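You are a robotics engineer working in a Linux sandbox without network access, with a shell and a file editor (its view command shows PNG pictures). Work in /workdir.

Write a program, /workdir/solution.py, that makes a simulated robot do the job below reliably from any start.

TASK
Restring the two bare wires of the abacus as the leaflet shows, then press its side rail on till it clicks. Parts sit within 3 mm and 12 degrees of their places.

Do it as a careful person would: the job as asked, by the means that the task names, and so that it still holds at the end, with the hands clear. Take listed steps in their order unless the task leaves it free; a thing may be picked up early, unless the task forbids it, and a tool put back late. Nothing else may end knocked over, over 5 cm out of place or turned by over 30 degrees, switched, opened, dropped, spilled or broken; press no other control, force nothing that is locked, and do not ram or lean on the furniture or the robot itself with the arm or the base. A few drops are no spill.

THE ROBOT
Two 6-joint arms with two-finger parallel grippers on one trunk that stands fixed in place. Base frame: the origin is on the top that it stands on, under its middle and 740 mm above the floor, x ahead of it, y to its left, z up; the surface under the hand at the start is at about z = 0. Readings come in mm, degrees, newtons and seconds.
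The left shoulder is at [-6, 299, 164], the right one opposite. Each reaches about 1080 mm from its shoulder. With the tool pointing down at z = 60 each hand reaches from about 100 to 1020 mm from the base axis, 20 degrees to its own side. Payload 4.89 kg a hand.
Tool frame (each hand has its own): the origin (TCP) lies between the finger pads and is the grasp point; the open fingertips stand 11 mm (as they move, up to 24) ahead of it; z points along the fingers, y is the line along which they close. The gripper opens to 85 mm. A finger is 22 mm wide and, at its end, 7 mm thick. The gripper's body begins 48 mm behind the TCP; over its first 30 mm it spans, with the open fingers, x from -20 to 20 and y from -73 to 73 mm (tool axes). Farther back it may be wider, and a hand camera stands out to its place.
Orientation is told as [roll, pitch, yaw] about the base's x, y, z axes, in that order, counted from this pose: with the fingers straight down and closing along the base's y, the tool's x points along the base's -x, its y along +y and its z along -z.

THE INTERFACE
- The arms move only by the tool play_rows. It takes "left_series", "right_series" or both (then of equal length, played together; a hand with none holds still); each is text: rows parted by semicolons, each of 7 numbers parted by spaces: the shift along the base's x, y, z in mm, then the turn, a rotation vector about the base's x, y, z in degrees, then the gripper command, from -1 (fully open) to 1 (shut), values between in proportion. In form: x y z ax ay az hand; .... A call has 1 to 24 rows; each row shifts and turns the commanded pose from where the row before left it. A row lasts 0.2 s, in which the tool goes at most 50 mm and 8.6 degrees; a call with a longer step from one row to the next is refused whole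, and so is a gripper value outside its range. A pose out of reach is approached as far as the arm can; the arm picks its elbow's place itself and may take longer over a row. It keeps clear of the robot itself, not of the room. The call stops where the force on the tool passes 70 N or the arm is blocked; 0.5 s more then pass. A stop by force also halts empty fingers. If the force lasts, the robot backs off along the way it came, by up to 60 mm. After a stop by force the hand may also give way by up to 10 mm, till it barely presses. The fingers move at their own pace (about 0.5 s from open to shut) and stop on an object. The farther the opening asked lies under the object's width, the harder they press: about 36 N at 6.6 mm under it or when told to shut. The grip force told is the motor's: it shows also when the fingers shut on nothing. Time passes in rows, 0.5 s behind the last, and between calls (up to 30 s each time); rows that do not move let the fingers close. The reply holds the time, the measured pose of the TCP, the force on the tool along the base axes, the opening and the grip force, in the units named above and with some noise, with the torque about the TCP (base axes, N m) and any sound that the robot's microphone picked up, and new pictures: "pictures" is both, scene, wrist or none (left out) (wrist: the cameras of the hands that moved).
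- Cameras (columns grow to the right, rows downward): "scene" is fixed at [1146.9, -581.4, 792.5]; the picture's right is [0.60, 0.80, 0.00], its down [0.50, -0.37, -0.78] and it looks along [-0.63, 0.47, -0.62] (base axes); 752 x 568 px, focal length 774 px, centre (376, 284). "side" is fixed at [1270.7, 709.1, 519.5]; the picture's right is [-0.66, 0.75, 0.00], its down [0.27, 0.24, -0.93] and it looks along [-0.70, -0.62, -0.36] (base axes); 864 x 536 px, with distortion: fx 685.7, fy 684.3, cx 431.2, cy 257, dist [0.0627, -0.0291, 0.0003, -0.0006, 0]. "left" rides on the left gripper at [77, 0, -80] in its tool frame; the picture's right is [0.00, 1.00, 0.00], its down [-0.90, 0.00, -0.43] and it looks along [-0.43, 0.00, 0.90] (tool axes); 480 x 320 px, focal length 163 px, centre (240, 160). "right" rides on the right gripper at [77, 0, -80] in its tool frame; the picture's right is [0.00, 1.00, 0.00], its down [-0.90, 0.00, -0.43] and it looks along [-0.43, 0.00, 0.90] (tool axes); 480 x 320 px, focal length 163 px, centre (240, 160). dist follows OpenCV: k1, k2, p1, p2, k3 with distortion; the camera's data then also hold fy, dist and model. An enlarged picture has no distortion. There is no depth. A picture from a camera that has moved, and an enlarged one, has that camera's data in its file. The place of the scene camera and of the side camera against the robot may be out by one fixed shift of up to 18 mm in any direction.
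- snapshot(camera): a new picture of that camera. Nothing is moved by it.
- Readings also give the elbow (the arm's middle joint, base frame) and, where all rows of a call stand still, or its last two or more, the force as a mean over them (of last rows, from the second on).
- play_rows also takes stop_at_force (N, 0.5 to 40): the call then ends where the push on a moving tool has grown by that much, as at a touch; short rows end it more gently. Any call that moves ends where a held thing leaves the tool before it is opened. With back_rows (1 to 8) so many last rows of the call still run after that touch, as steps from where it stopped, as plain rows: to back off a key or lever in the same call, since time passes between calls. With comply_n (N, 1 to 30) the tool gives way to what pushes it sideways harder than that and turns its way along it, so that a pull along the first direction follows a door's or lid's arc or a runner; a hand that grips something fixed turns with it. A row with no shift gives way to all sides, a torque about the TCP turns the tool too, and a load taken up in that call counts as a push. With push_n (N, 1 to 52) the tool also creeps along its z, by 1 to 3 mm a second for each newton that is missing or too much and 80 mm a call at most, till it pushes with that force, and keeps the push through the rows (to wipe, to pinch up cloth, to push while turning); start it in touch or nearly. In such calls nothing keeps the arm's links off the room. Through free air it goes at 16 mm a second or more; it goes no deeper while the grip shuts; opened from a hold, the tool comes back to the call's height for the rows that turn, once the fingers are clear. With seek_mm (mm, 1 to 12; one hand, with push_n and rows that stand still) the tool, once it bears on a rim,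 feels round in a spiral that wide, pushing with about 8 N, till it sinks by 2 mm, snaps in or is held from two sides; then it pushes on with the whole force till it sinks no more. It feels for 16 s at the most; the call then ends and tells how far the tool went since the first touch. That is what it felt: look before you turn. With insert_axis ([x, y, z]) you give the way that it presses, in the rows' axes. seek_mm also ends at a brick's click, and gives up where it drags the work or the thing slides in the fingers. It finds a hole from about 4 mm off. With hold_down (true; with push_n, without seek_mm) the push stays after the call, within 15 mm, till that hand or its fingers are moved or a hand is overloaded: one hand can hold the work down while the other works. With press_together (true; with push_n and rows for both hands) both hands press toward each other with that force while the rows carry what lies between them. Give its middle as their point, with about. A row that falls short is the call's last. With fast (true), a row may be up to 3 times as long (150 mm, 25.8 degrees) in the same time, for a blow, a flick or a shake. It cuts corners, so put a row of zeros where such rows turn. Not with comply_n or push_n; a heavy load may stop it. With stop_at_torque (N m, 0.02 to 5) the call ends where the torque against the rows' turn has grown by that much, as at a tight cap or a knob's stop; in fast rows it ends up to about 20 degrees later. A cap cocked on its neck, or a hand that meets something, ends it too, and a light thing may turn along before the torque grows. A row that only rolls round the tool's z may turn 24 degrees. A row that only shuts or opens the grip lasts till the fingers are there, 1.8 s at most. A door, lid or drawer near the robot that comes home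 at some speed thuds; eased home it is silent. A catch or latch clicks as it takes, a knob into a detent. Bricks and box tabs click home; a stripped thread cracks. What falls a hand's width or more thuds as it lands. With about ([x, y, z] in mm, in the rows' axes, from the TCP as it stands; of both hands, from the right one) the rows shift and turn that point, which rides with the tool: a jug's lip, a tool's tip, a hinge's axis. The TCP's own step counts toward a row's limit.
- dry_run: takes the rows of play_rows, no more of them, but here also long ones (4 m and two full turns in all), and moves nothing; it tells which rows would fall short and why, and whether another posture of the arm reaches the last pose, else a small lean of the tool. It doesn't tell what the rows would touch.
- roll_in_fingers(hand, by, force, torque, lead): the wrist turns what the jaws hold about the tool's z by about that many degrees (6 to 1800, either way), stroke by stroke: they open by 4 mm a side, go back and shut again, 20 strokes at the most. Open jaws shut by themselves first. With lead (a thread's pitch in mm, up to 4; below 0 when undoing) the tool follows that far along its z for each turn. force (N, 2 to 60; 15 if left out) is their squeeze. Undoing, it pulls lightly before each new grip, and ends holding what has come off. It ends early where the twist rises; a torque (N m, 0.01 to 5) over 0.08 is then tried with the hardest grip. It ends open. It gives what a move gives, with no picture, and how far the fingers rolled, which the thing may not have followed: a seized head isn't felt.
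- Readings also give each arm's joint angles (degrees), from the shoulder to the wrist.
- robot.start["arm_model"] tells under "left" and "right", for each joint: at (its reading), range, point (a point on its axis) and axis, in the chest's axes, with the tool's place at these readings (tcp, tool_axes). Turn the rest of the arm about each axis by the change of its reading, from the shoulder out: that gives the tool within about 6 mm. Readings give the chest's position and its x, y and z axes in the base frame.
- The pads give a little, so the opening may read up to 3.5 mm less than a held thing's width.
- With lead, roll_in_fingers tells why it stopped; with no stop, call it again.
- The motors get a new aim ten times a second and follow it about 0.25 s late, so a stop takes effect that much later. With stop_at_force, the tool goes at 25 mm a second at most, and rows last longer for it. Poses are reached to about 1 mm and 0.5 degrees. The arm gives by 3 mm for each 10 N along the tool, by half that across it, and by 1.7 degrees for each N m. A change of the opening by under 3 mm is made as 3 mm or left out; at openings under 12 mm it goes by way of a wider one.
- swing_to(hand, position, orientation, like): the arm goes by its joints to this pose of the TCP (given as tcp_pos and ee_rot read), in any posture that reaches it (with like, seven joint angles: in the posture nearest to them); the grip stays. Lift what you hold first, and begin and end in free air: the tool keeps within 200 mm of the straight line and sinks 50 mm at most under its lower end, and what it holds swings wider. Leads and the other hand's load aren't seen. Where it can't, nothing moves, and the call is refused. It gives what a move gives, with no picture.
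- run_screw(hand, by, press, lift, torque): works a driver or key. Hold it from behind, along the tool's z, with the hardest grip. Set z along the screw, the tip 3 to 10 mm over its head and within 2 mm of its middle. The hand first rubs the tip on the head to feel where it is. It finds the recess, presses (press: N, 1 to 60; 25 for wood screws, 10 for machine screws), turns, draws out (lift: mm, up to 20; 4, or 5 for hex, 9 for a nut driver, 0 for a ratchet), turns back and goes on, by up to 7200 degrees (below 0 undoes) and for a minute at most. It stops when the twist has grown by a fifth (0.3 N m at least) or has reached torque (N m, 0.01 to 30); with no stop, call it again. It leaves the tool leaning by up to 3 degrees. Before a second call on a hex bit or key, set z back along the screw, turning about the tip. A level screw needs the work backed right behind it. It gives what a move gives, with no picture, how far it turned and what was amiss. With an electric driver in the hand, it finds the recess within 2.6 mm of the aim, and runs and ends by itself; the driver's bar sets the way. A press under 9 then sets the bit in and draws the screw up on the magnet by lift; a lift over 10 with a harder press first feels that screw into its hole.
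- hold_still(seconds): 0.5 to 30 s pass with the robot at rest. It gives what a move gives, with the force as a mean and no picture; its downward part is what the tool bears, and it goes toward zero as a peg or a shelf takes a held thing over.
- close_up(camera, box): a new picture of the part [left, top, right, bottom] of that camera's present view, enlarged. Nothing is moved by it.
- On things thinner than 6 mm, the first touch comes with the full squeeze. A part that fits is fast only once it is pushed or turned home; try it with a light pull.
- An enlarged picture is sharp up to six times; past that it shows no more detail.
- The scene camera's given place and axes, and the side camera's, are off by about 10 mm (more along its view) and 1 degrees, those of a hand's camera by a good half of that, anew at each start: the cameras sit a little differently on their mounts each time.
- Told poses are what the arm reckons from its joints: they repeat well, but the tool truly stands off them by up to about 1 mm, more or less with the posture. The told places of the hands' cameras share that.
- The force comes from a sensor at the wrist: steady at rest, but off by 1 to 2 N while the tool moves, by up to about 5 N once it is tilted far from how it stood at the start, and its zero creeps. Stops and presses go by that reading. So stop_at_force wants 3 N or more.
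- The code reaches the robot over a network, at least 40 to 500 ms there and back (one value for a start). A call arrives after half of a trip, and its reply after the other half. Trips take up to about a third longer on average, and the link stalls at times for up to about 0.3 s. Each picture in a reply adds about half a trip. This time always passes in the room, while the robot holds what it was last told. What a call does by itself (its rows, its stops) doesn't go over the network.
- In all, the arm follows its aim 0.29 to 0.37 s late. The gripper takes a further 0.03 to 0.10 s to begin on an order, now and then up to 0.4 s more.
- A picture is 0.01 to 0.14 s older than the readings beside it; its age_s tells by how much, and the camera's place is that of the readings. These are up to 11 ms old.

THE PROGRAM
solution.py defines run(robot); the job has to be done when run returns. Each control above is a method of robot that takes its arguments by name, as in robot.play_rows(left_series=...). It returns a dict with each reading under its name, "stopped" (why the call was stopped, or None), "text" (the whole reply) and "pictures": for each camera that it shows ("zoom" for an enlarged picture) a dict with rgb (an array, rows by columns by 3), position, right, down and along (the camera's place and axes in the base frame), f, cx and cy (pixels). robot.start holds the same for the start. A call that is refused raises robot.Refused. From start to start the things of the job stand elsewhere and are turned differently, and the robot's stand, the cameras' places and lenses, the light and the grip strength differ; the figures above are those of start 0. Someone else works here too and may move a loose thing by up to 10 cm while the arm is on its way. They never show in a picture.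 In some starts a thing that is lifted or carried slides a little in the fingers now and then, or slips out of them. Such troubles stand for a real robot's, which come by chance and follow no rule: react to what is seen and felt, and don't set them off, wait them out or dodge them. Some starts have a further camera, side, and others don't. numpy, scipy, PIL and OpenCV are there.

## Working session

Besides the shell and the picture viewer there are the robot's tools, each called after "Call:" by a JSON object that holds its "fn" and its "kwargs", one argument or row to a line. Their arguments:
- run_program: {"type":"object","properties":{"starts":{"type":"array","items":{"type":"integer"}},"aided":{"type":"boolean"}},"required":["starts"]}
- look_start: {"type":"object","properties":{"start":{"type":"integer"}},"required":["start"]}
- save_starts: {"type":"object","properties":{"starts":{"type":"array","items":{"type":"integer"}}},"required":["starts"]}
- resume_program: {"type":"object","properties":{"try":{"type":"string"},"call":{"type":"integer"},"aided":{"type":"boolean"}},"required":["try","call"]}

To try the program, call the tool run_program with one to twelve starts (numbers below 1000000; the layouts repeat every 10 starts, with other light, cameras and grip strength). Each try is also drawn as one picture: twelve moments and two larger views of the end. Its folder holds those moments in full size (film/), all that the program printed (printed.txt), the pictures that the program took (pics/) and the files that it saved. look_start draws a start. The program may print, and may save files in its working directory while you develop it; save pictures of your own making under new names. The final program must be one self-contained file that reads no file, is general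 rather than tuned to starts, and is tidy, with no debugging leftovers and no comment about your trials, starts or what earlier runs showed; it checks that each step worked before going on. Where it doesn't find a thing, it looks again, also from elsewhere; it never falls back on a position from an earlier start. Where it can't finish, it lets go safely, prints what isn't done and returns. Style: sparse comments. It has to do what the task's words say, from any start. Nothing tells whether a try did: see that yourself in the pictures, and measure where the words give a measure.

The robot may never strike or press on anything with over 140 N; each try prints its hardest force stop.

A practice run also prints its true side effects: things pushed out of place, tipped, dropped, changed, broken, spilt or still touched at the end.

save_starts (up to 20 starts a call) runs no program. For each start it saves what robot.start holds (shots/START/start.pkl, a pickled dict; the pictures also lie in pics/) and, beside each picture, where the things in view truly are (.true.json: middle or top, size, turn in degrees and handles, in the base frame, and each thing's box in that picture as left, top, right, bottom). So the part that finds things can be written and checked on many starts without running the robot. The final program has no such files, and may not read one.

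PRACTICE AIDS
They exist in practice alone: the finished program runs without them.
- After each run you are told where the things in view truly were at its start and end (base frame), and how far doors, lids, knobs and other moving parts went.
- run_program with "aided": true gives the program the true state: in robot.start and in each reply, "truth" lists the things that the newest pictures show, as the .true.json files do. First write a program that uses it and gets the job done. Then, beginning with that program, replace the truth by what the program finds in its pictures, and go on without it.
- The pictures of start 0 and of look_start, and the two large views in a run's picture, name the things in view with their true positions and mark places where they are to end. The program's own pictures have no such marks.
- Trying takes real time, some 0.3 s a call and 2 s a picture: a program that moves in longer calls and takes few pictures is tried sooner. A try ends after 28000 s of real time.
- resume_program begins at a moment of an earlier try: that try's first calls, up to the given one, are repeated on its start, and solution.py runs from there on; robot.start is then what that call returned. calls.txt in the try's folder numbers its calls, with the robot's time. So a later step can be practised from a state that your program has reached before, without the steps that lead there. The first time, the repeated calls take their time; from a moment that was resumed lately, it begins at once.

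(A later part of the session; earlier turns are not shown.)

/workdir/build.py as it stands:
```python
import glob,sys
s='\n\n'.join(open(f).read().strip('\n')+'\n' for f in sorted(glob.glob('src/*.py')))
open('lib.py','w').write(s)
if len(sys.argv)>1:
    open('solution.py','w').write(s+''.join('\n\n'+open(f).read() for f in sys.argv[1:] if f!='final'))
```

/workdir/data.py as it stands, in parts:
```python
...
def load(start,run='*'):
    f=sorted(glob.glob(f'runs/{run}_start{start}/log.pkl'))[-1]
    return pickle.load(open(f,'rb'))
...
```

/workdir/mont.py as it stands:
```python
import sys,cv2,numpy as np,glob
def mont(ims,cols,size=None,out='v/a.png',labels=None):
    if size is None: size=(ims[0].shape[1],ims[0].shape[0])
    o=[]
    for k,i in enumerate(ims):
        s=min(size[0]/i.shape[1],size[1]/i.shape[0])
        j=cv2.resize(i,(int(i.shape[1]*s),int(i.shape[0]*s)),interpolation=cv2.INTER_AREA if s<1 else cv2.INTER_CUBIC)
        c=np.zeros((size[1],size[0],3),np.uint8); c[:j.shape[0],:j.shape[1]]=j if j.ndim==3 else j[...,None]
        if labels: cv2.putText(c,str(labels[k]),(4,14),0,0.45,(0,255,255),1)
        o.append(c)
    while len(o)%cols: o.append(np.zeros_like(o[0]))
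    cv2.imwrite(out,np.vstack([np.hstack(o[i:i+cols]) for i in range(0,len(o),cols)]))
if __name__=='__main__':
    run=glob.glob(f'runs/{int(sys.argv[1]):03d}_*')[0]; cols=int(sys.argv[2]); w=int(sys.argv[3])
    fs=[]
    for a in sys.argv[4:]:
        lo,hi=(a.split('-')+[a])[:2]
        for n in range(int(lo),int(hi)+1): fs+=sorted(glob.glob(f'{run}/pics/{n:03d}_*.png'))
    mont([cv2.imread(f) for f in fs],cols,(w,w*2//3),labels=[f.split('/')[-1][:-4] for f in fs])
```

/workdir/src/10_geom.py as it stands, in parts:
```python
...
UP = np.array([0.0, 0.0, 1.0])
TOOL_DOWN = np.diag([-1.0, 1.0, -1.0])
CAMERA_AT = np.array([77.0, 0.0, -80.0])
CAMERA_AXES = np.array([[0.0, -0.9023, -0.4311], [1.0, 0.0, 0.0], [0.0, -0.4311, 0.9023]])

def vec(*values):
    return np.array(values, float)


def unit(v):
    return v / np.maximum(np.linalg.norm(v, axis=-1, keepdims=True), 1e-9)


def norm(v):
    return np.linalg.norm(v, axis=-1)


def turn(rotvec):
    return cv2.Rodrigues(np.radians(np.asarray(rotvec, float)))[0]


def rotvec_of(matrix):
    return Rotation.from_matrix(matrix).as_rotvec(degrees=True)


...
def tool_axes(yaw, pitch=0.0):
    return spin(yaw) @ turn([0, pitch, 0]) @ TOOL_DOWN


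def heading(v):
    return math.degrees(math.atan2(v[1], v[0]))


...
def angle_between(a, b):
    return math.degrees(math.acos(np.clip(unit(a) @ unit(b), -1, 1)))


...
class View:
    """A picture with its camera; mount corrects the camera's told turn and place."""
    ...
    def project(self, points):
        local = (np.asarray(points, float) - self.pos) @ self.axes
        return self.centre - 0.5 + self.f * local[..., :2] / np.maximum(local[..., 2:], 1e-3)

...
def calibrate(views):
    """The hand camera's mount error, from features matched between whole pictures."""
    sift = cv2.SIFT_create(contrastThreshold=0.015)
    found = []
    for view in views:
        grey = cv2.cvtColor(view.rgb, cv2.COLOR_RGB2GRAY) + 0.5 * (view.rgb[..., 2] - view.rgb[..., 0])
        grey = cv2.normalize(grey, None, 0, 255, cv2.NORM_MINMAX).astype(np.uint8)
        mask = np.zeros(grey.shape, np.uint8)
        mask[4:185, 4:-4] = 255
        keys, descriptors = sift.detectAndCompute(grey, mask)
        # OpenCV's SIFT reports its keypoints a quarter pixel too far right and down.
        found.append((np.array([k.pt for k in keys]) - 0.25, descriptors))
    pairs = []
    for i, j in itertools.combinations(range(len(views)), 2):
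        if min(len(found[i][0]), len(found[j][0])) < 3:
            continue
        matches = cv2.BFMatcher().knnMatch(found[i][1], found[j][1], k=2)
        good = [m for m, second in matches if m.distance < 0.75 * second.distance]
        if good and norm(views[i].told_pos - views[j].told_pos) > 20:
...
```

View /workdir/v/a.png

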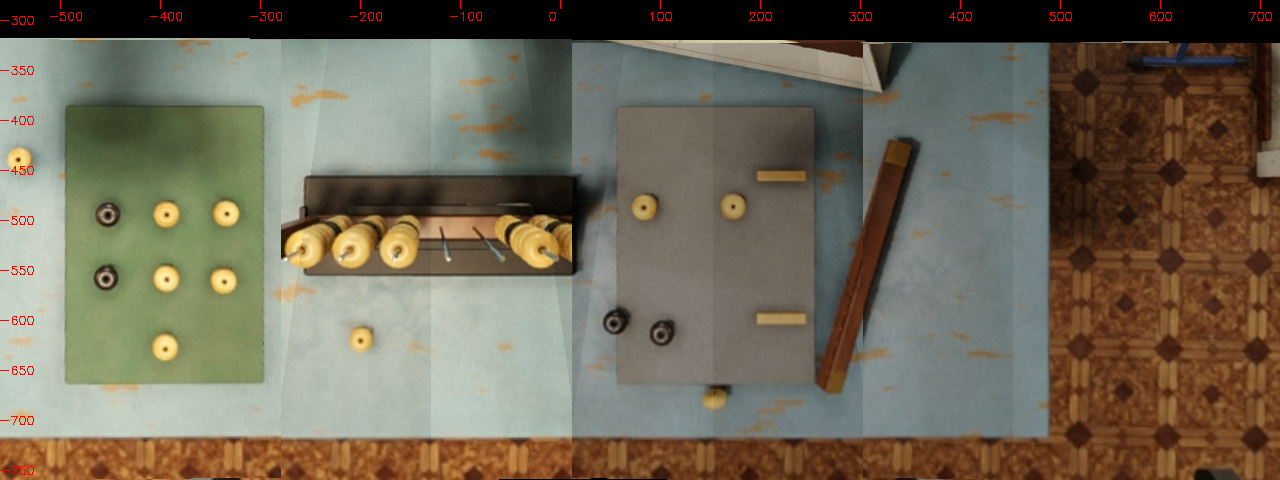

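View /workdir/v/c.png

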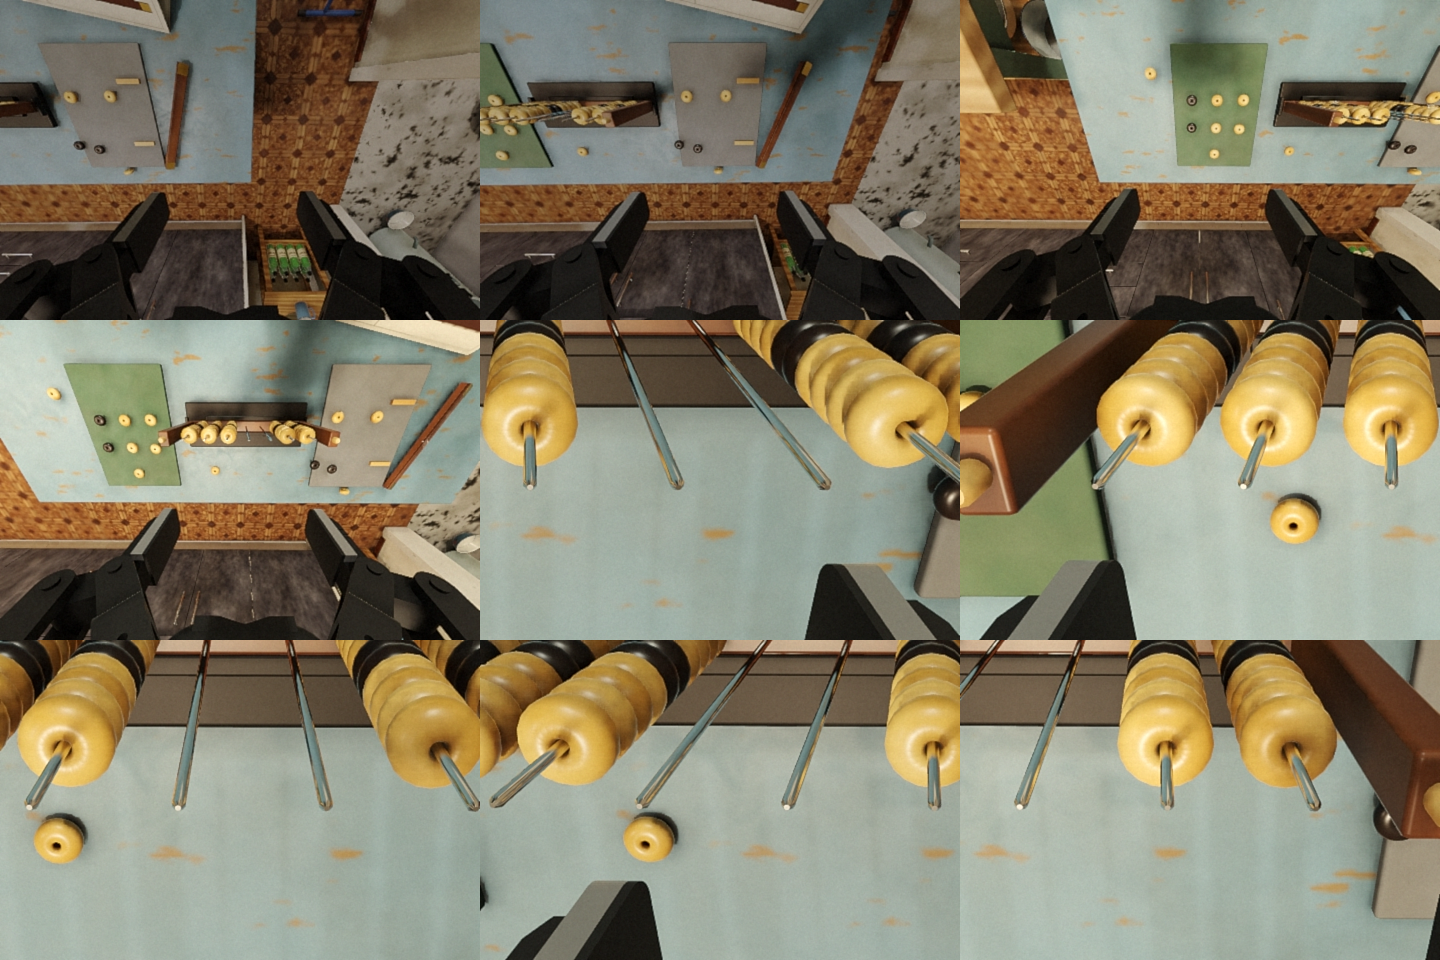

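```bash
cd /workdir && df -h . | tail -1 && du -sh runs && python3 -c "
import pickle,numpy as np
s=pickle.load(open('shots/0/start.pkl','rb'))
print([k for k in s])
m=s['arm_model']
print(m.keys())
for h in ('left','right'):
    print(h, {k:v for k,v in m[h].items() if k!='joints'})
    for j in m[h].get('joints',[]): print('  ',j)
print({k:v for k,v in s['pictures']['left'].items() if k!='rgb'})
print(s['chest position'],s['chest axes'])
for i in range(0,20):
    s=pickle.load(open(f'shots/{i}/start.pkl','rb')); print(i,s['left_tcp_pos'],s['left_ee_rot'],s['right_tcp_pos'],s['right_ee_rot'],s['chest position'],s['chest axes'][0])
"; ls runs/005_start0/pics | head -20; head -30 runs/005_start0/calls.txt | cut -c1-220
```

```text
/dev/vda        252G  2.1G   80G   3% /
548M	runs
['stopped', 'text', 'clock', 'left_tcp_pos', 'left_ee_rot', 'left_ft_force', 'left_moment', 'left_width', 'left_grip_force', 'left_joint angles', 'left_elbow', 'right_tcp_pos', 'right_ee_rot', 'right_ft_force', 'right_moment', 'right_width', 'right_grip_force', 'right_joint angles', 'right_elbow', 'chest position', 'chest axes', 'pictures', 'arm_model']
dict_keys(['left', 'right'])
left {'at': [28.6, 7.59, 0.0, 73.52, 81.13, 89.99, 28.63], 'range': [[-170.0, 170.0], [-95.0, 112.0], [0.0, 0.0], [2.0, 164.0], [-66.0, 273.0], [-170.0, 170.0], [-175.0, 175.0]], 'point': [[60.0, 420.0, 0.0], [-6.1, 298.8, 0.0], [-6.1, 298.8, 0.0], [105.9, 387.0, 421.3], [446.0, 201.6, 481.9], [385.2, 90.1, 481.9], [473.0, 42.2, 382.0]], 'axis': [[0.0, 0.0, -1.0], [0.4787, 0.878, 0.0], [0.0, 0.0, 0.0], [0.4787, 0.878, 0.0], [-0.4787, -0.878, 0.0], [0.878, -0.4787, 0.0004], [-0.0003, 0.0004, 1.0]], 'slides': [False, False, False, False, False, False, False], 'tcp': [473.0, 42.2, 239.9], 'tool_axes': [[-1.0, -0.0006, -0.0003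], [-0.0006, 1.0, -0.0004], [0.0003, -0.0004, -1.0]]}
right {'at': [-22.19, -13.5, 0.0, 94.47, 80.99, 90.0, -22.22], 'range': [[-170.0, 170.0], [-95.0, 112.0], [0.0, 0.0], [2.0, 164.0], [-66.0, 273.0], [-170.0, 170.0], [-175.0, 175.0]], 'point': [[60.0, -420.0, 0.0], [112.1, -292.2, 0.0], [112.1, -292.2, 0.0], [-29.2, -376.1, 413.3], [329.3, -522.3, 474.8], [377.2, -404.7, 474.8], [469.9, -442.5, 374.9]], 'axis': [[0.0, 0.0, 1.0], [0.3777, 0.9259, 0.0], [0.0, 0.0, 0.0], [0.3777, 0.9259, 0.0], [-0.3777, -0.9259, 0.0], [-0.9259, 0.3777, -0.0004], [0.0004, -0.0001, -1.0]], 'slides': [False, False, False, False, False, False, False], 'tcp': [469.9, -442.5, 232.8], 'tool_axes': [[-1.0, -0.0005, -0.0004], [-0.0005, 1.0, -0.0001], [0.0004, -0.0001, -1.0]]}
{'position': array([396.8,  42.3, 484.3]), 'right': array([-0.0022,  1.    , -0.0012]), 'down': array([0.9024, 0.0024, 0.4309]), 'along': array([ 4.309e-01, -1.000e-04, -9.024e-01]), 'f': 163.0, 'cx': 240.0, 'cy': 160.0, 'age_s': 0.041}
[0.2, -0.2, 164.0] [[1.0, 0.0004, 0.0], [-0.0004, 1.0, 0.0], [0.0, 0.0, 1.0]]
0 [473.0, 42.2, 403.7] [0.0, 0.0, 0.1] [470.2, -442.1, 396.9] [0.0, 0.0, 0.0] [0.2, -0.2, 164.0] [1.0, 0.0004, 0.0]
1 [560.7, -4.6, 326.0] [0.0, 0.0, 0.0] [515.4, -460.2, 323.8] [0.0, 0.0, -0.2] [0.0, 0.0, 163.8] [1.0, 0.0004, 0.0]
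2 [466.6, -88.1, 316.4] [0.0, 0.0, 0.0] [431.8, -535.9, 347.6] [0.0, 0.0, 0.1] [0.0, -0.0, 164.1] [1.0, 0.0004, 0.0]
3 [386.3, -40.7, 324.0] [0.0, 0.0, 0.0] [513.1, -282.2, 323.7] [0.0, 0.0, -0.1] [-0.1, 0.1, 164.1] [1.0, 0.0, 0.0]
4 [467.4, -82.9, 402.7] [0.0, 0.0, 0.0] [448.3, -648.4, 358.1] [-0.1, -0.1, 0.0] [-0.0, 0.1, 163.9] [1.0, 0.0, 0.0]
5 [558.8, 51.8, 322.3] [0.0, 0.0, 0.0] [473.3, -489.7, 373.6] [-0.1, 0.1, 0.1] [0.2, 0.2, 164.1] [1.0, 0.0004, 0.0]
6 [556.8, -69.1, 336.4] [0.0, 0.0, 0.0] [482.1, -596.6, 404.5] [0.0, 0.0, 0.0] [-0.1, -0.0, 163.9] [1.0, 0.0004, 0.0]
7 [387.7, -17.1, 364.9] [0.0, 0.1, 0.0] [434.1, -546.1, 398.8] [0.0, -0.1, 0.0] [0.1, 0.1, 163.9] [1.0, 0.0004, 0.0]
8 [559.5, 41.0, 333.8] [0.0, 0.0, 0.0] [475.5, -297.0, 318.0] [0.1, 0.0, 0.0] [0.1, -0.0, 164.1] [1.0, 0.0004, 0.0]
9 [474.8, -14.9, 392.7] [0.0, 0.1, 0.1] [347.4, -512.6, 336.7] [-0.1, -0.1, 0.0] [0.0, -0.0, 164.1] [1.0, 0.0004, 0.0]
10 [550.4, 110.0, 325.7] [-0.1, 0.1, 0.0] [448.7, -406.2, 344.2] [-0.1, 0.0, 0.1] [0.0, 0.0, 164.1] [1.0, 0.0004, 0.0]
11 [559.7, 41.1, 349.2] [0.0, 0.1, 0.0] [612.5, -470.6, 366.0] [-0.1, 0.0, 0.0] [0.0, 0.1, 164.0] [1.0, 0.0, 0.0]
12 [556.0, -79.2, 328.3] [0.0, 0.0, 0.1] [385.0, -511.5, 351.2] [-0.1, 0.1, -0.1] [-0.1, -0.1, 164.0] [1.0, 0.0004, 0.0]
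13 [386.1, -34.8, 398.5] [0.0, 0.0, -0.1] [653.4, -282.1, 272.1] [0.0, 0.0, 0.0] [0.1, 0.0, 164.0] [1.0, 0.0, 0.0]
14 [474.0, -25.6, 418.0] [0.0, 0.0, 0.0] [469.6, -610.3, 361.8] [-0.1, -0.1, 0.0] [-0.1, -0.0, 164.1] [1.0, 0.0004, 0.0]
15 [468.2, 79.9, 413.1] [0.0, 0.0, 0.0] [504.7, -436.1, 338.3] [0.0, 0.0, 0.1] [0.1, 0.1, 163.9] [1.0, 0.0004, 0.0]
16 [468.2, -77.5, 409.9] [0.0, 0.0, 0.0] [437.9, -502.1, 319.8] [0.0, 0.0, 0.0] [-0.2, -0.2, 164.1] [1.0, 0.0004, 0.0]
17 [560.0, -30.5, 332.2] [0.0, 0.0, 0.0] [497.9, -548.2, 382.3] [0.0, -0.1, 0.0] [-0.0, -0.1, 164.0] [1.0, 0.0004, 0.0]
18 [549.7, 111.1, 324.8] [0.0, 0.0, 0.0] [420.1, -372.5, 416.6] [0.0, 0.0, -0.1] [-0.0, -0.1, 164.0] [1.0, 0.0, 0.0]
19 [467.6, -80.3, 401.6] [0.0, 0.0, 0.1] [441.6, -616.6, 363.9] [0.1, -0.1, -0.4] [-0.0, 0.1, 164.0] [1.0, 0.0, 0.0]
000_left.json
000_left.png
000_right.json
000_right.png
000_scene.json
000_scene.png
000_side.json
000_side.png
003_left.json
003_left.png
004_zoom.json
004_zoom.png
005_zoom.json
005_zoom.png
008_left.json
008_left.png
011_left.json
011_left.png
013_left.json
013_left.png
1 2.7 s play_rows
2 4.6 s play_rows
3 4.7 s snapshot
4 4.8 s close_up
5 4.9 s close_up
6 6.2 s play_rows
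7 6.3 s snapshot
8 7.4 s play_rows
9 9.1 s play_rows
10 9.2 s snapshot
11 11.1 s play_rows
12 11.1 s snapshot
13 11.2 s close_up
14 14.4 s play_rows
15 16.9 s play_rows
16 16.9 s close_up
17 17.0 s snapshot
18 17.1 s snapshot
19 19.7 s play_rows
20 21.9 s play_rows
21 23.0 s play_rows
22 23.1 s snapshot
23 23.2 s close_up
24 25.1 s play_rows
25 25.2 s close_up
26 27.3 s play_rows
27 29.4 s play_rows
28 31.5 s play_rows
29 33.5 s play_rows
30 33.6 s close_up
```

View /workdir/start0/pics/000_side.png

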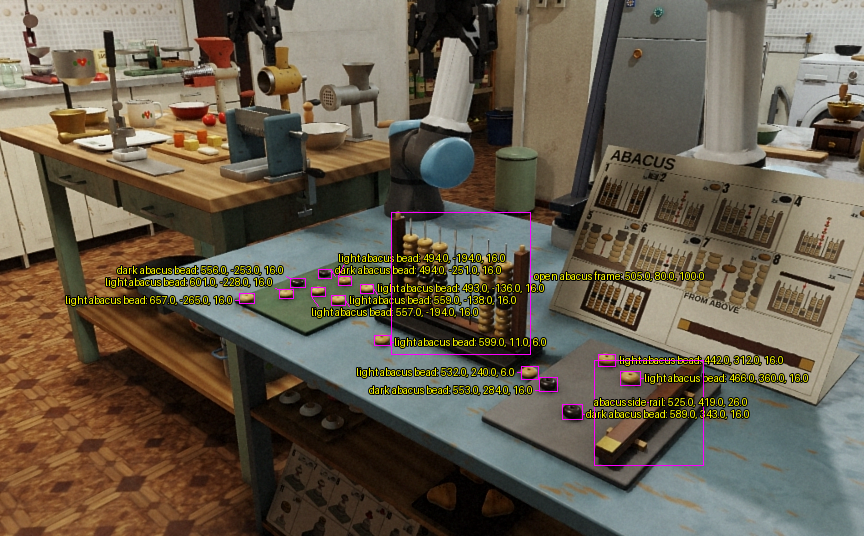

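```bash
cd /workdir && ls runs/005_start0/film runs/003_start0/film && python3 -c "
import cv2,glob
from mont import mont
fs=sorted(glob.glob('runs/005_start0/film/*'))
print([cv2.imread(f).shape for f in fs][:3])
mont([cv2.imread(f) for f in (fs[3],fs[7],fs[9],fs[10])],2)
"
```

```text
runs/003_start0/film:
00_0s.png
01_0s.png
02_6s.png
03_6s.png
04_6s.png
05_13s.png
06_13s.png
07_18s.png
08_18s.png
09_18s.png
10_18s.png
11_18s.png

runs/005_start0/film:
00_0s.png
01_6s.png
02_6s.png
03_11s.png
04_17s.png
05_17s.png
06_17s.png
07_23s.png
08_29s.png
09_36s.png
10_36s.png
11_37s.png
[(400, 640, 3), (400, 640, 3), (400, 640, 3)]
```

View /workdir/v/a.png

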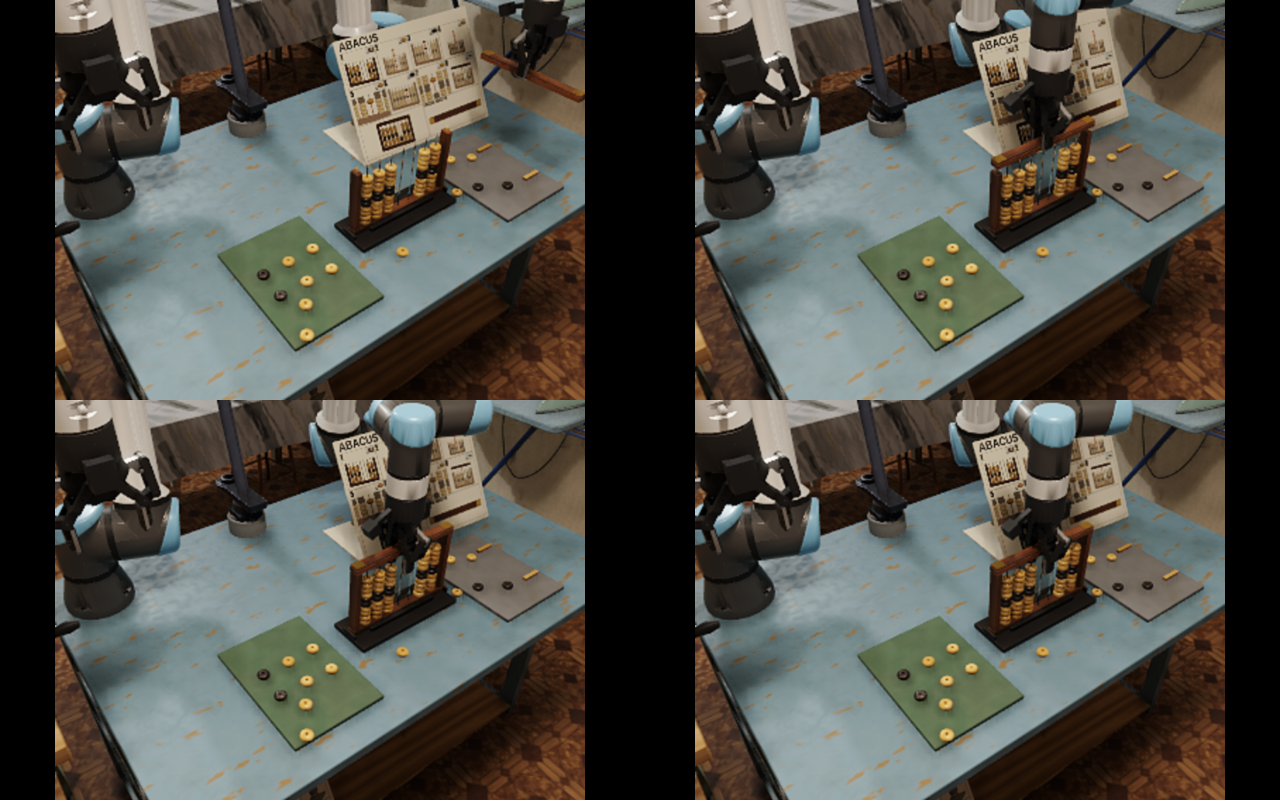

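```bash
cd /workdir && cat > src/15_hand.py <<'EOF'
def split_axes(axes):
    """A tool orientation as its yaw and its lean from the vertical (a rotation vector)."""
    hinge = np.cross(-UP, axes[:, 2])
    lean = unit(hinge) * angle_between(-UP, axes[:, 2])
    return heading(-(turn(-lean) @ axes)[:, 0]), lean


def between_axes(first, last, share):
    """Goes round by way of yaw zero, so that the wrist stays clear of its ends."""
    (yaw_a, lean_a), (yaw_b, lean_b) = split_axes(first), split_axes(last)
    return turn(lean_a + share * (lean_b - lean_a)) @ tool_axes(yaw_a + share * (yaw_b - yaw_a))


class Hand:
    """One arm with its gripper and camera."""

    def __init__(self, robot, name):
        self.robot, self.name = robot, name
        self.model = {key: np.array(value, float) for key, value in robot.start["arm_model"][name].items()}
        self.chest = np.array(robot.start["chest position"], float)
        self.base = self.chest + self.model["point"][0]
        self.mount = np.zeros(6)
        self.opening = 85.0
        self.read(robot.start)
        self.aim_pos, self.aim_axes = self.pos, self.axes

    def read(self, reply):
        self.pos = np.array(reply[self.name + "_tcp_pos"], float)
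        self.axes = Rotation.from_euler("xyz", reply[self.name + "_ee_rot"], degrees=True).as_matrix() @ TOOL_DOWN
        self.force = np.array(reply[self.name + "_ft_force"], float)
        self.width = reply[self.name + "_width"]
        self.stopped = reply["stopped"]
        self.heard = " ".join(line for line in reply["text"].splitlines() if line.startswith("heard"))

    def play(self, steps, **options):
        rows = ["%.3f %.3f %.3f %.3f %.3f %.3f %.4f" % (*step, 1 - self.opening / 42.5) for step in steps]
        self.read(self.robot.play_rows(**{self.name + "_series": ";".join(rows)}, **options))

    def move(self, pos=None, axes=None, opening=None, step=45.0, **options):
        """Goes straight to the pose; tells whether it got there."""
        pos = self.aim_pos if pos is None else np.array(pos, float)
        axes = self.aim_axes if axes is None else axes
        self.opening = self.opening if opening is None else opening
        (yaw_a, lean_a), (yaw_b, lean_b) = split_axes(self.aim_axes), split_axes(axes)
        shift = pos - self.aim_pos
        count = math.ceil(max(1, norm(shift) / step, (abs(yaw_b - yaw_a) + norm(lean_b - lean_a)) / 8))
        poses = [between_axes(self.aim_axes, axes, k / count) for k in range(count + 1)]
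        steps = [(*shift / count, *rotvec_of(b @ a.T)) for a, b in zip(poses, poses[1:])]
        for first in range(0, count, 24):
            self.play(steps[first:first + 24], **options)
            if self.stopped:
                break
        arrived = not self.stopped and norm(self.pos - pos) < 2.5
        self.aim_pos, self.aim_axes = (pos, axes) if arrived else (self.pos, self.axes)
        return arrived

    def zoom(self, box):
        reply = self.robot.close_up(camera=self.name, box=[int(round(side)) for side in box])
        return View(reply["pictures"]["zoom"], self.mount)

    def look_around(self):
        """All that the camera sees beyond the fingers, in two halves."""
        return [self.zoom([left, 0, left + 279, 186]) for left in (0, 201)]

    def look_at(self, point, span):
        """An enlarged picture that is span wide at the point."""
        told = self.axes @ CAMERA_AXES
        local = (point - self.pos - self.axes @ CAMERA_AT - told @ self.mount[3:]) @ told @ turn(self.mount[:3])
        scale = CAMERA_FOCUS / max(local[2], 10)
        size = np.clip(scale * span, 81, 480) * vec(1, 2 / 3)
        corner = np.clip(vec(240, 160) + scale * local[:2] - size / 2, 0, vec(480, 320) - size)
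        return self.zoom([*corner, *(corner + size)])

    def chain(self, angles):
        """Joint points and axes, and the tool's place and axes, at these joint angles."""
        turned, shifted, points, axes = np.eye(3), self.chest, [], []
        for point, axis, change in zip(self.model["point"], self.model["axis"], angles - self.model["at"]):
            points.append(turned @ point + shifted)
            axes.append(turned @ axis)
            turned = turned @ turn(axis * change)
            shifted = points[-1] - turned @ point
        return np.array(points), np.array(axes), turned @ self.model["tcp"] + shifted, turned @ self.model["tool_axes"].T

    def posture(self, pos, axes):
        """The joint points and axes with which the tool reaches the pose, or None."""
        angles = self.model["at"].copy()
        _, _, first_pos, first_axes = self.chain(angles)
        for share in np.minimum(np.arange(1, 13) / 8, 1):
            points, joint_axes, at, at_axes = self.chain(angles)
            miss = np.append(first_pos + share * (pos - first_pos) - at,
                             5 * rotvec_of(between_axes(first_axes, axes, share) @ at_axes.T))
            jacobian = np.hstack([np.radians(np.cross(joint_axes, at - points)), 5 * joint_axes])
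            angles += np.linalg.solve(jacobian @ jacobian.T + 0.02 * np.eye(7), jacobian @ miss)
        low, high = self.model["range"].T
        margin = np.minimum(angles - low, high - angles)[high > low]
        return (points, joint_axes) if norm(miss) < 1 and margin.min() > 8 else None
EOF
python3 - <<'EOF'
s=open('src/10_geom.py').read()
s=s.replace("CAMERA_AXES =","CAMERA_FOCUS = 163.0\nCAMERA_AXES =")
s=s.replace('''        mask = np.zeros(grey.shape, np.uint8)
        mask[4:185, 4:-4] = 255
        keys, descriptors = sift.detectAndCompute(grey, mask)
''','''        keys, descriptors = sift.detectAndCompute(grey, None)
''').replace("between whole pictures","between its pictures")
open('src/10_geom.py','w').write(s)
EOF
cat > rec.py <<'EOF'
import pickle as _pickle


class Recorder:
    def __init__(s, robot):
        s._r = robot; s.start = robot.start; s.Refused = robot.Refused
        s.log = [('start', {}, s._strip(robot.start), None)]; s.tag = None

    def _strip(s, r):
        r = dict(r)
        r['pictures'] = {k: {a: b for a, b in p.items() if a != 'rgb'} for k, p in (r.get('pictures') or {}).items()}
        return r

    def __getattr__(s, name):
        def call(**kw):
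            r = getattr(s._r, name)(**kw)
            s.log.append((name, kw, s._strip(r), s.tag))
            return r
        return call

    def save(s):
        _pickle.dump(s.log, open('rec.pkl', 'wb'))


_run = run


def run(robot):
    rec = Recorder(robot)
    try:
        _run(rec)
    finally:
        rec.save()
EOF
cat > probe.py <<'EOF'
def run(robot):
    H = {n: Hand(robot, n) for n in ("left", "right")}
    fr = [t for t in robot.start["truth"] if "frame" in t["name"]][0]["centre"]
    park = {"left": vec(450, 400, 420), "right": vec(450, -450, 400)}
    H["right"].move(park["right"], tool_axes(0))
    for n, s in (("left", 1), ("right", -1)):
        h = H[n]
        robot.tag = "survey"
        for y, yaw, pitch in ((130, 0, 0), (130, -25, 25), (400, 25, 25), (400, 0, 0)):
            h.move(vec(530, s * y, 330), tool_axes(s * yaw, pitch)); h.look_around()
        robot.tag = "wires"
        mid = vec(505, fr[1] + 15, 165)
        for dx, dy, z, yaw, pitch in ((0, 0, 300, 0, 0), (0, -45, 230, 0, 0), (0, 45, 230, 0, 0), (10, 10, 240, 55, 0), (10, -10, 240, -55, 0), (-10, 0, 240, 0, -25), (20, 0, 250, 0, 20), (0, 0, 240, 90, 0), (0, 0, 240, -90, 0)):
            h.move(vec(505 + dx, mid[1] + dy, z), tool_axes(yaw, pitch)); h.look_at(mid, 130)
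            print(n, h.pos - h.aim_pos, h.stopped)
        robot.tag = "grip"
        if n == "right":
            for w, yaw in ((36, 53), (36, -37)):
                h.move(vec(700, -330, 420), tool_axes(yaw), w); h.move()
                v = View(robot.start["pictures"]["scene"]); c = v.project(h.pos + [0, 0, 70])
                robot.close_up(camera="scene", box=[int(max(0, c[0] - 150)), int(max(0, c[1] - 130)), int(c[0] + 150), int(max(60, c[1] + 130))])
        h.move(park[n], tool_axes(0))
EOF
python3 build.py probe.py rec.py && python3 - <<'EOF'
from lib import *
import pickle,time
class R: start=pickle.load(open('shots/0/start.pkl','rb'))
for n in ('left','right'):
    h=Hand(R,n)
    for p,a in (((505,80,200),tool_axes(0)),((700,0,30),tool_axes(90,10)),((400,500,30),tool_axes(-140,30)),((600,-400,30),tool_axes(140,-30))):
        t=time.time(); r=h.posture(vec(*p),a); print(n,p,None if r is None else np.round(r[0]).tolist(),round(time.time()-t,4))
EOF
```

```text
left (505, 80, 200) [[60.0, 420.0, 164.0], [5.0, 293.0, 164.0], [5.0, 293.0, 164.0], [128.0, 383.0, 582.0], [464.0, 236.0, 442.0], [413.0, 120.0, 442.0], [505.0, 80.0, 342.0]] 0.0044
left (700, 0, 30) [[60.0, 420.0, 164.0], [13.0, 290.0, 164.0], [13.0, 290.0, 164.0], [337.0, 311.0, 468.0], [650.0, 196.0, 262.0], [606.0, 76.0, 262.0], [700.0, 25.0, 170.0]] 0.0036
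left (400, 500, 30) None 0.0035
left (600, -400, 30) None 0.0035
right (505, 80, 200) [[60.0, -420.0, 164.0], [-23.0, -310.0, 164.0], [-23.0, -310.0, 164.0], [199.0, -307.0, 550.0], [501.0, -82.0, 442.0], [425.0, 20.0, 442.0], [505.0, 80.0, 342.0]] 0.0036
right (700, 0, 30) [[60.0, -420.0, 164.0], [-0.0, -296.0, 164.0], [-0.0, -296.0, 164.0], [347.0, -272.0, 441.0], [666.0, -116.0, 276.0], [610.0, -2.0, 276.0], [700.0, 25.0, 170.0]] 0.0036
right (400, 500, 30) None 0.0036
right (600, -400, 30) [[60.0, -420.0, 164.0], [101.0, -288.0, 164.0], [101.0, -288.0, 164.0], [274.0, -480.0, 526.0], [571.0, -573.0, 287.0], [608.0, -451.0, 287.0], [654.0, -446.0, 153.0]] 0.0037
```

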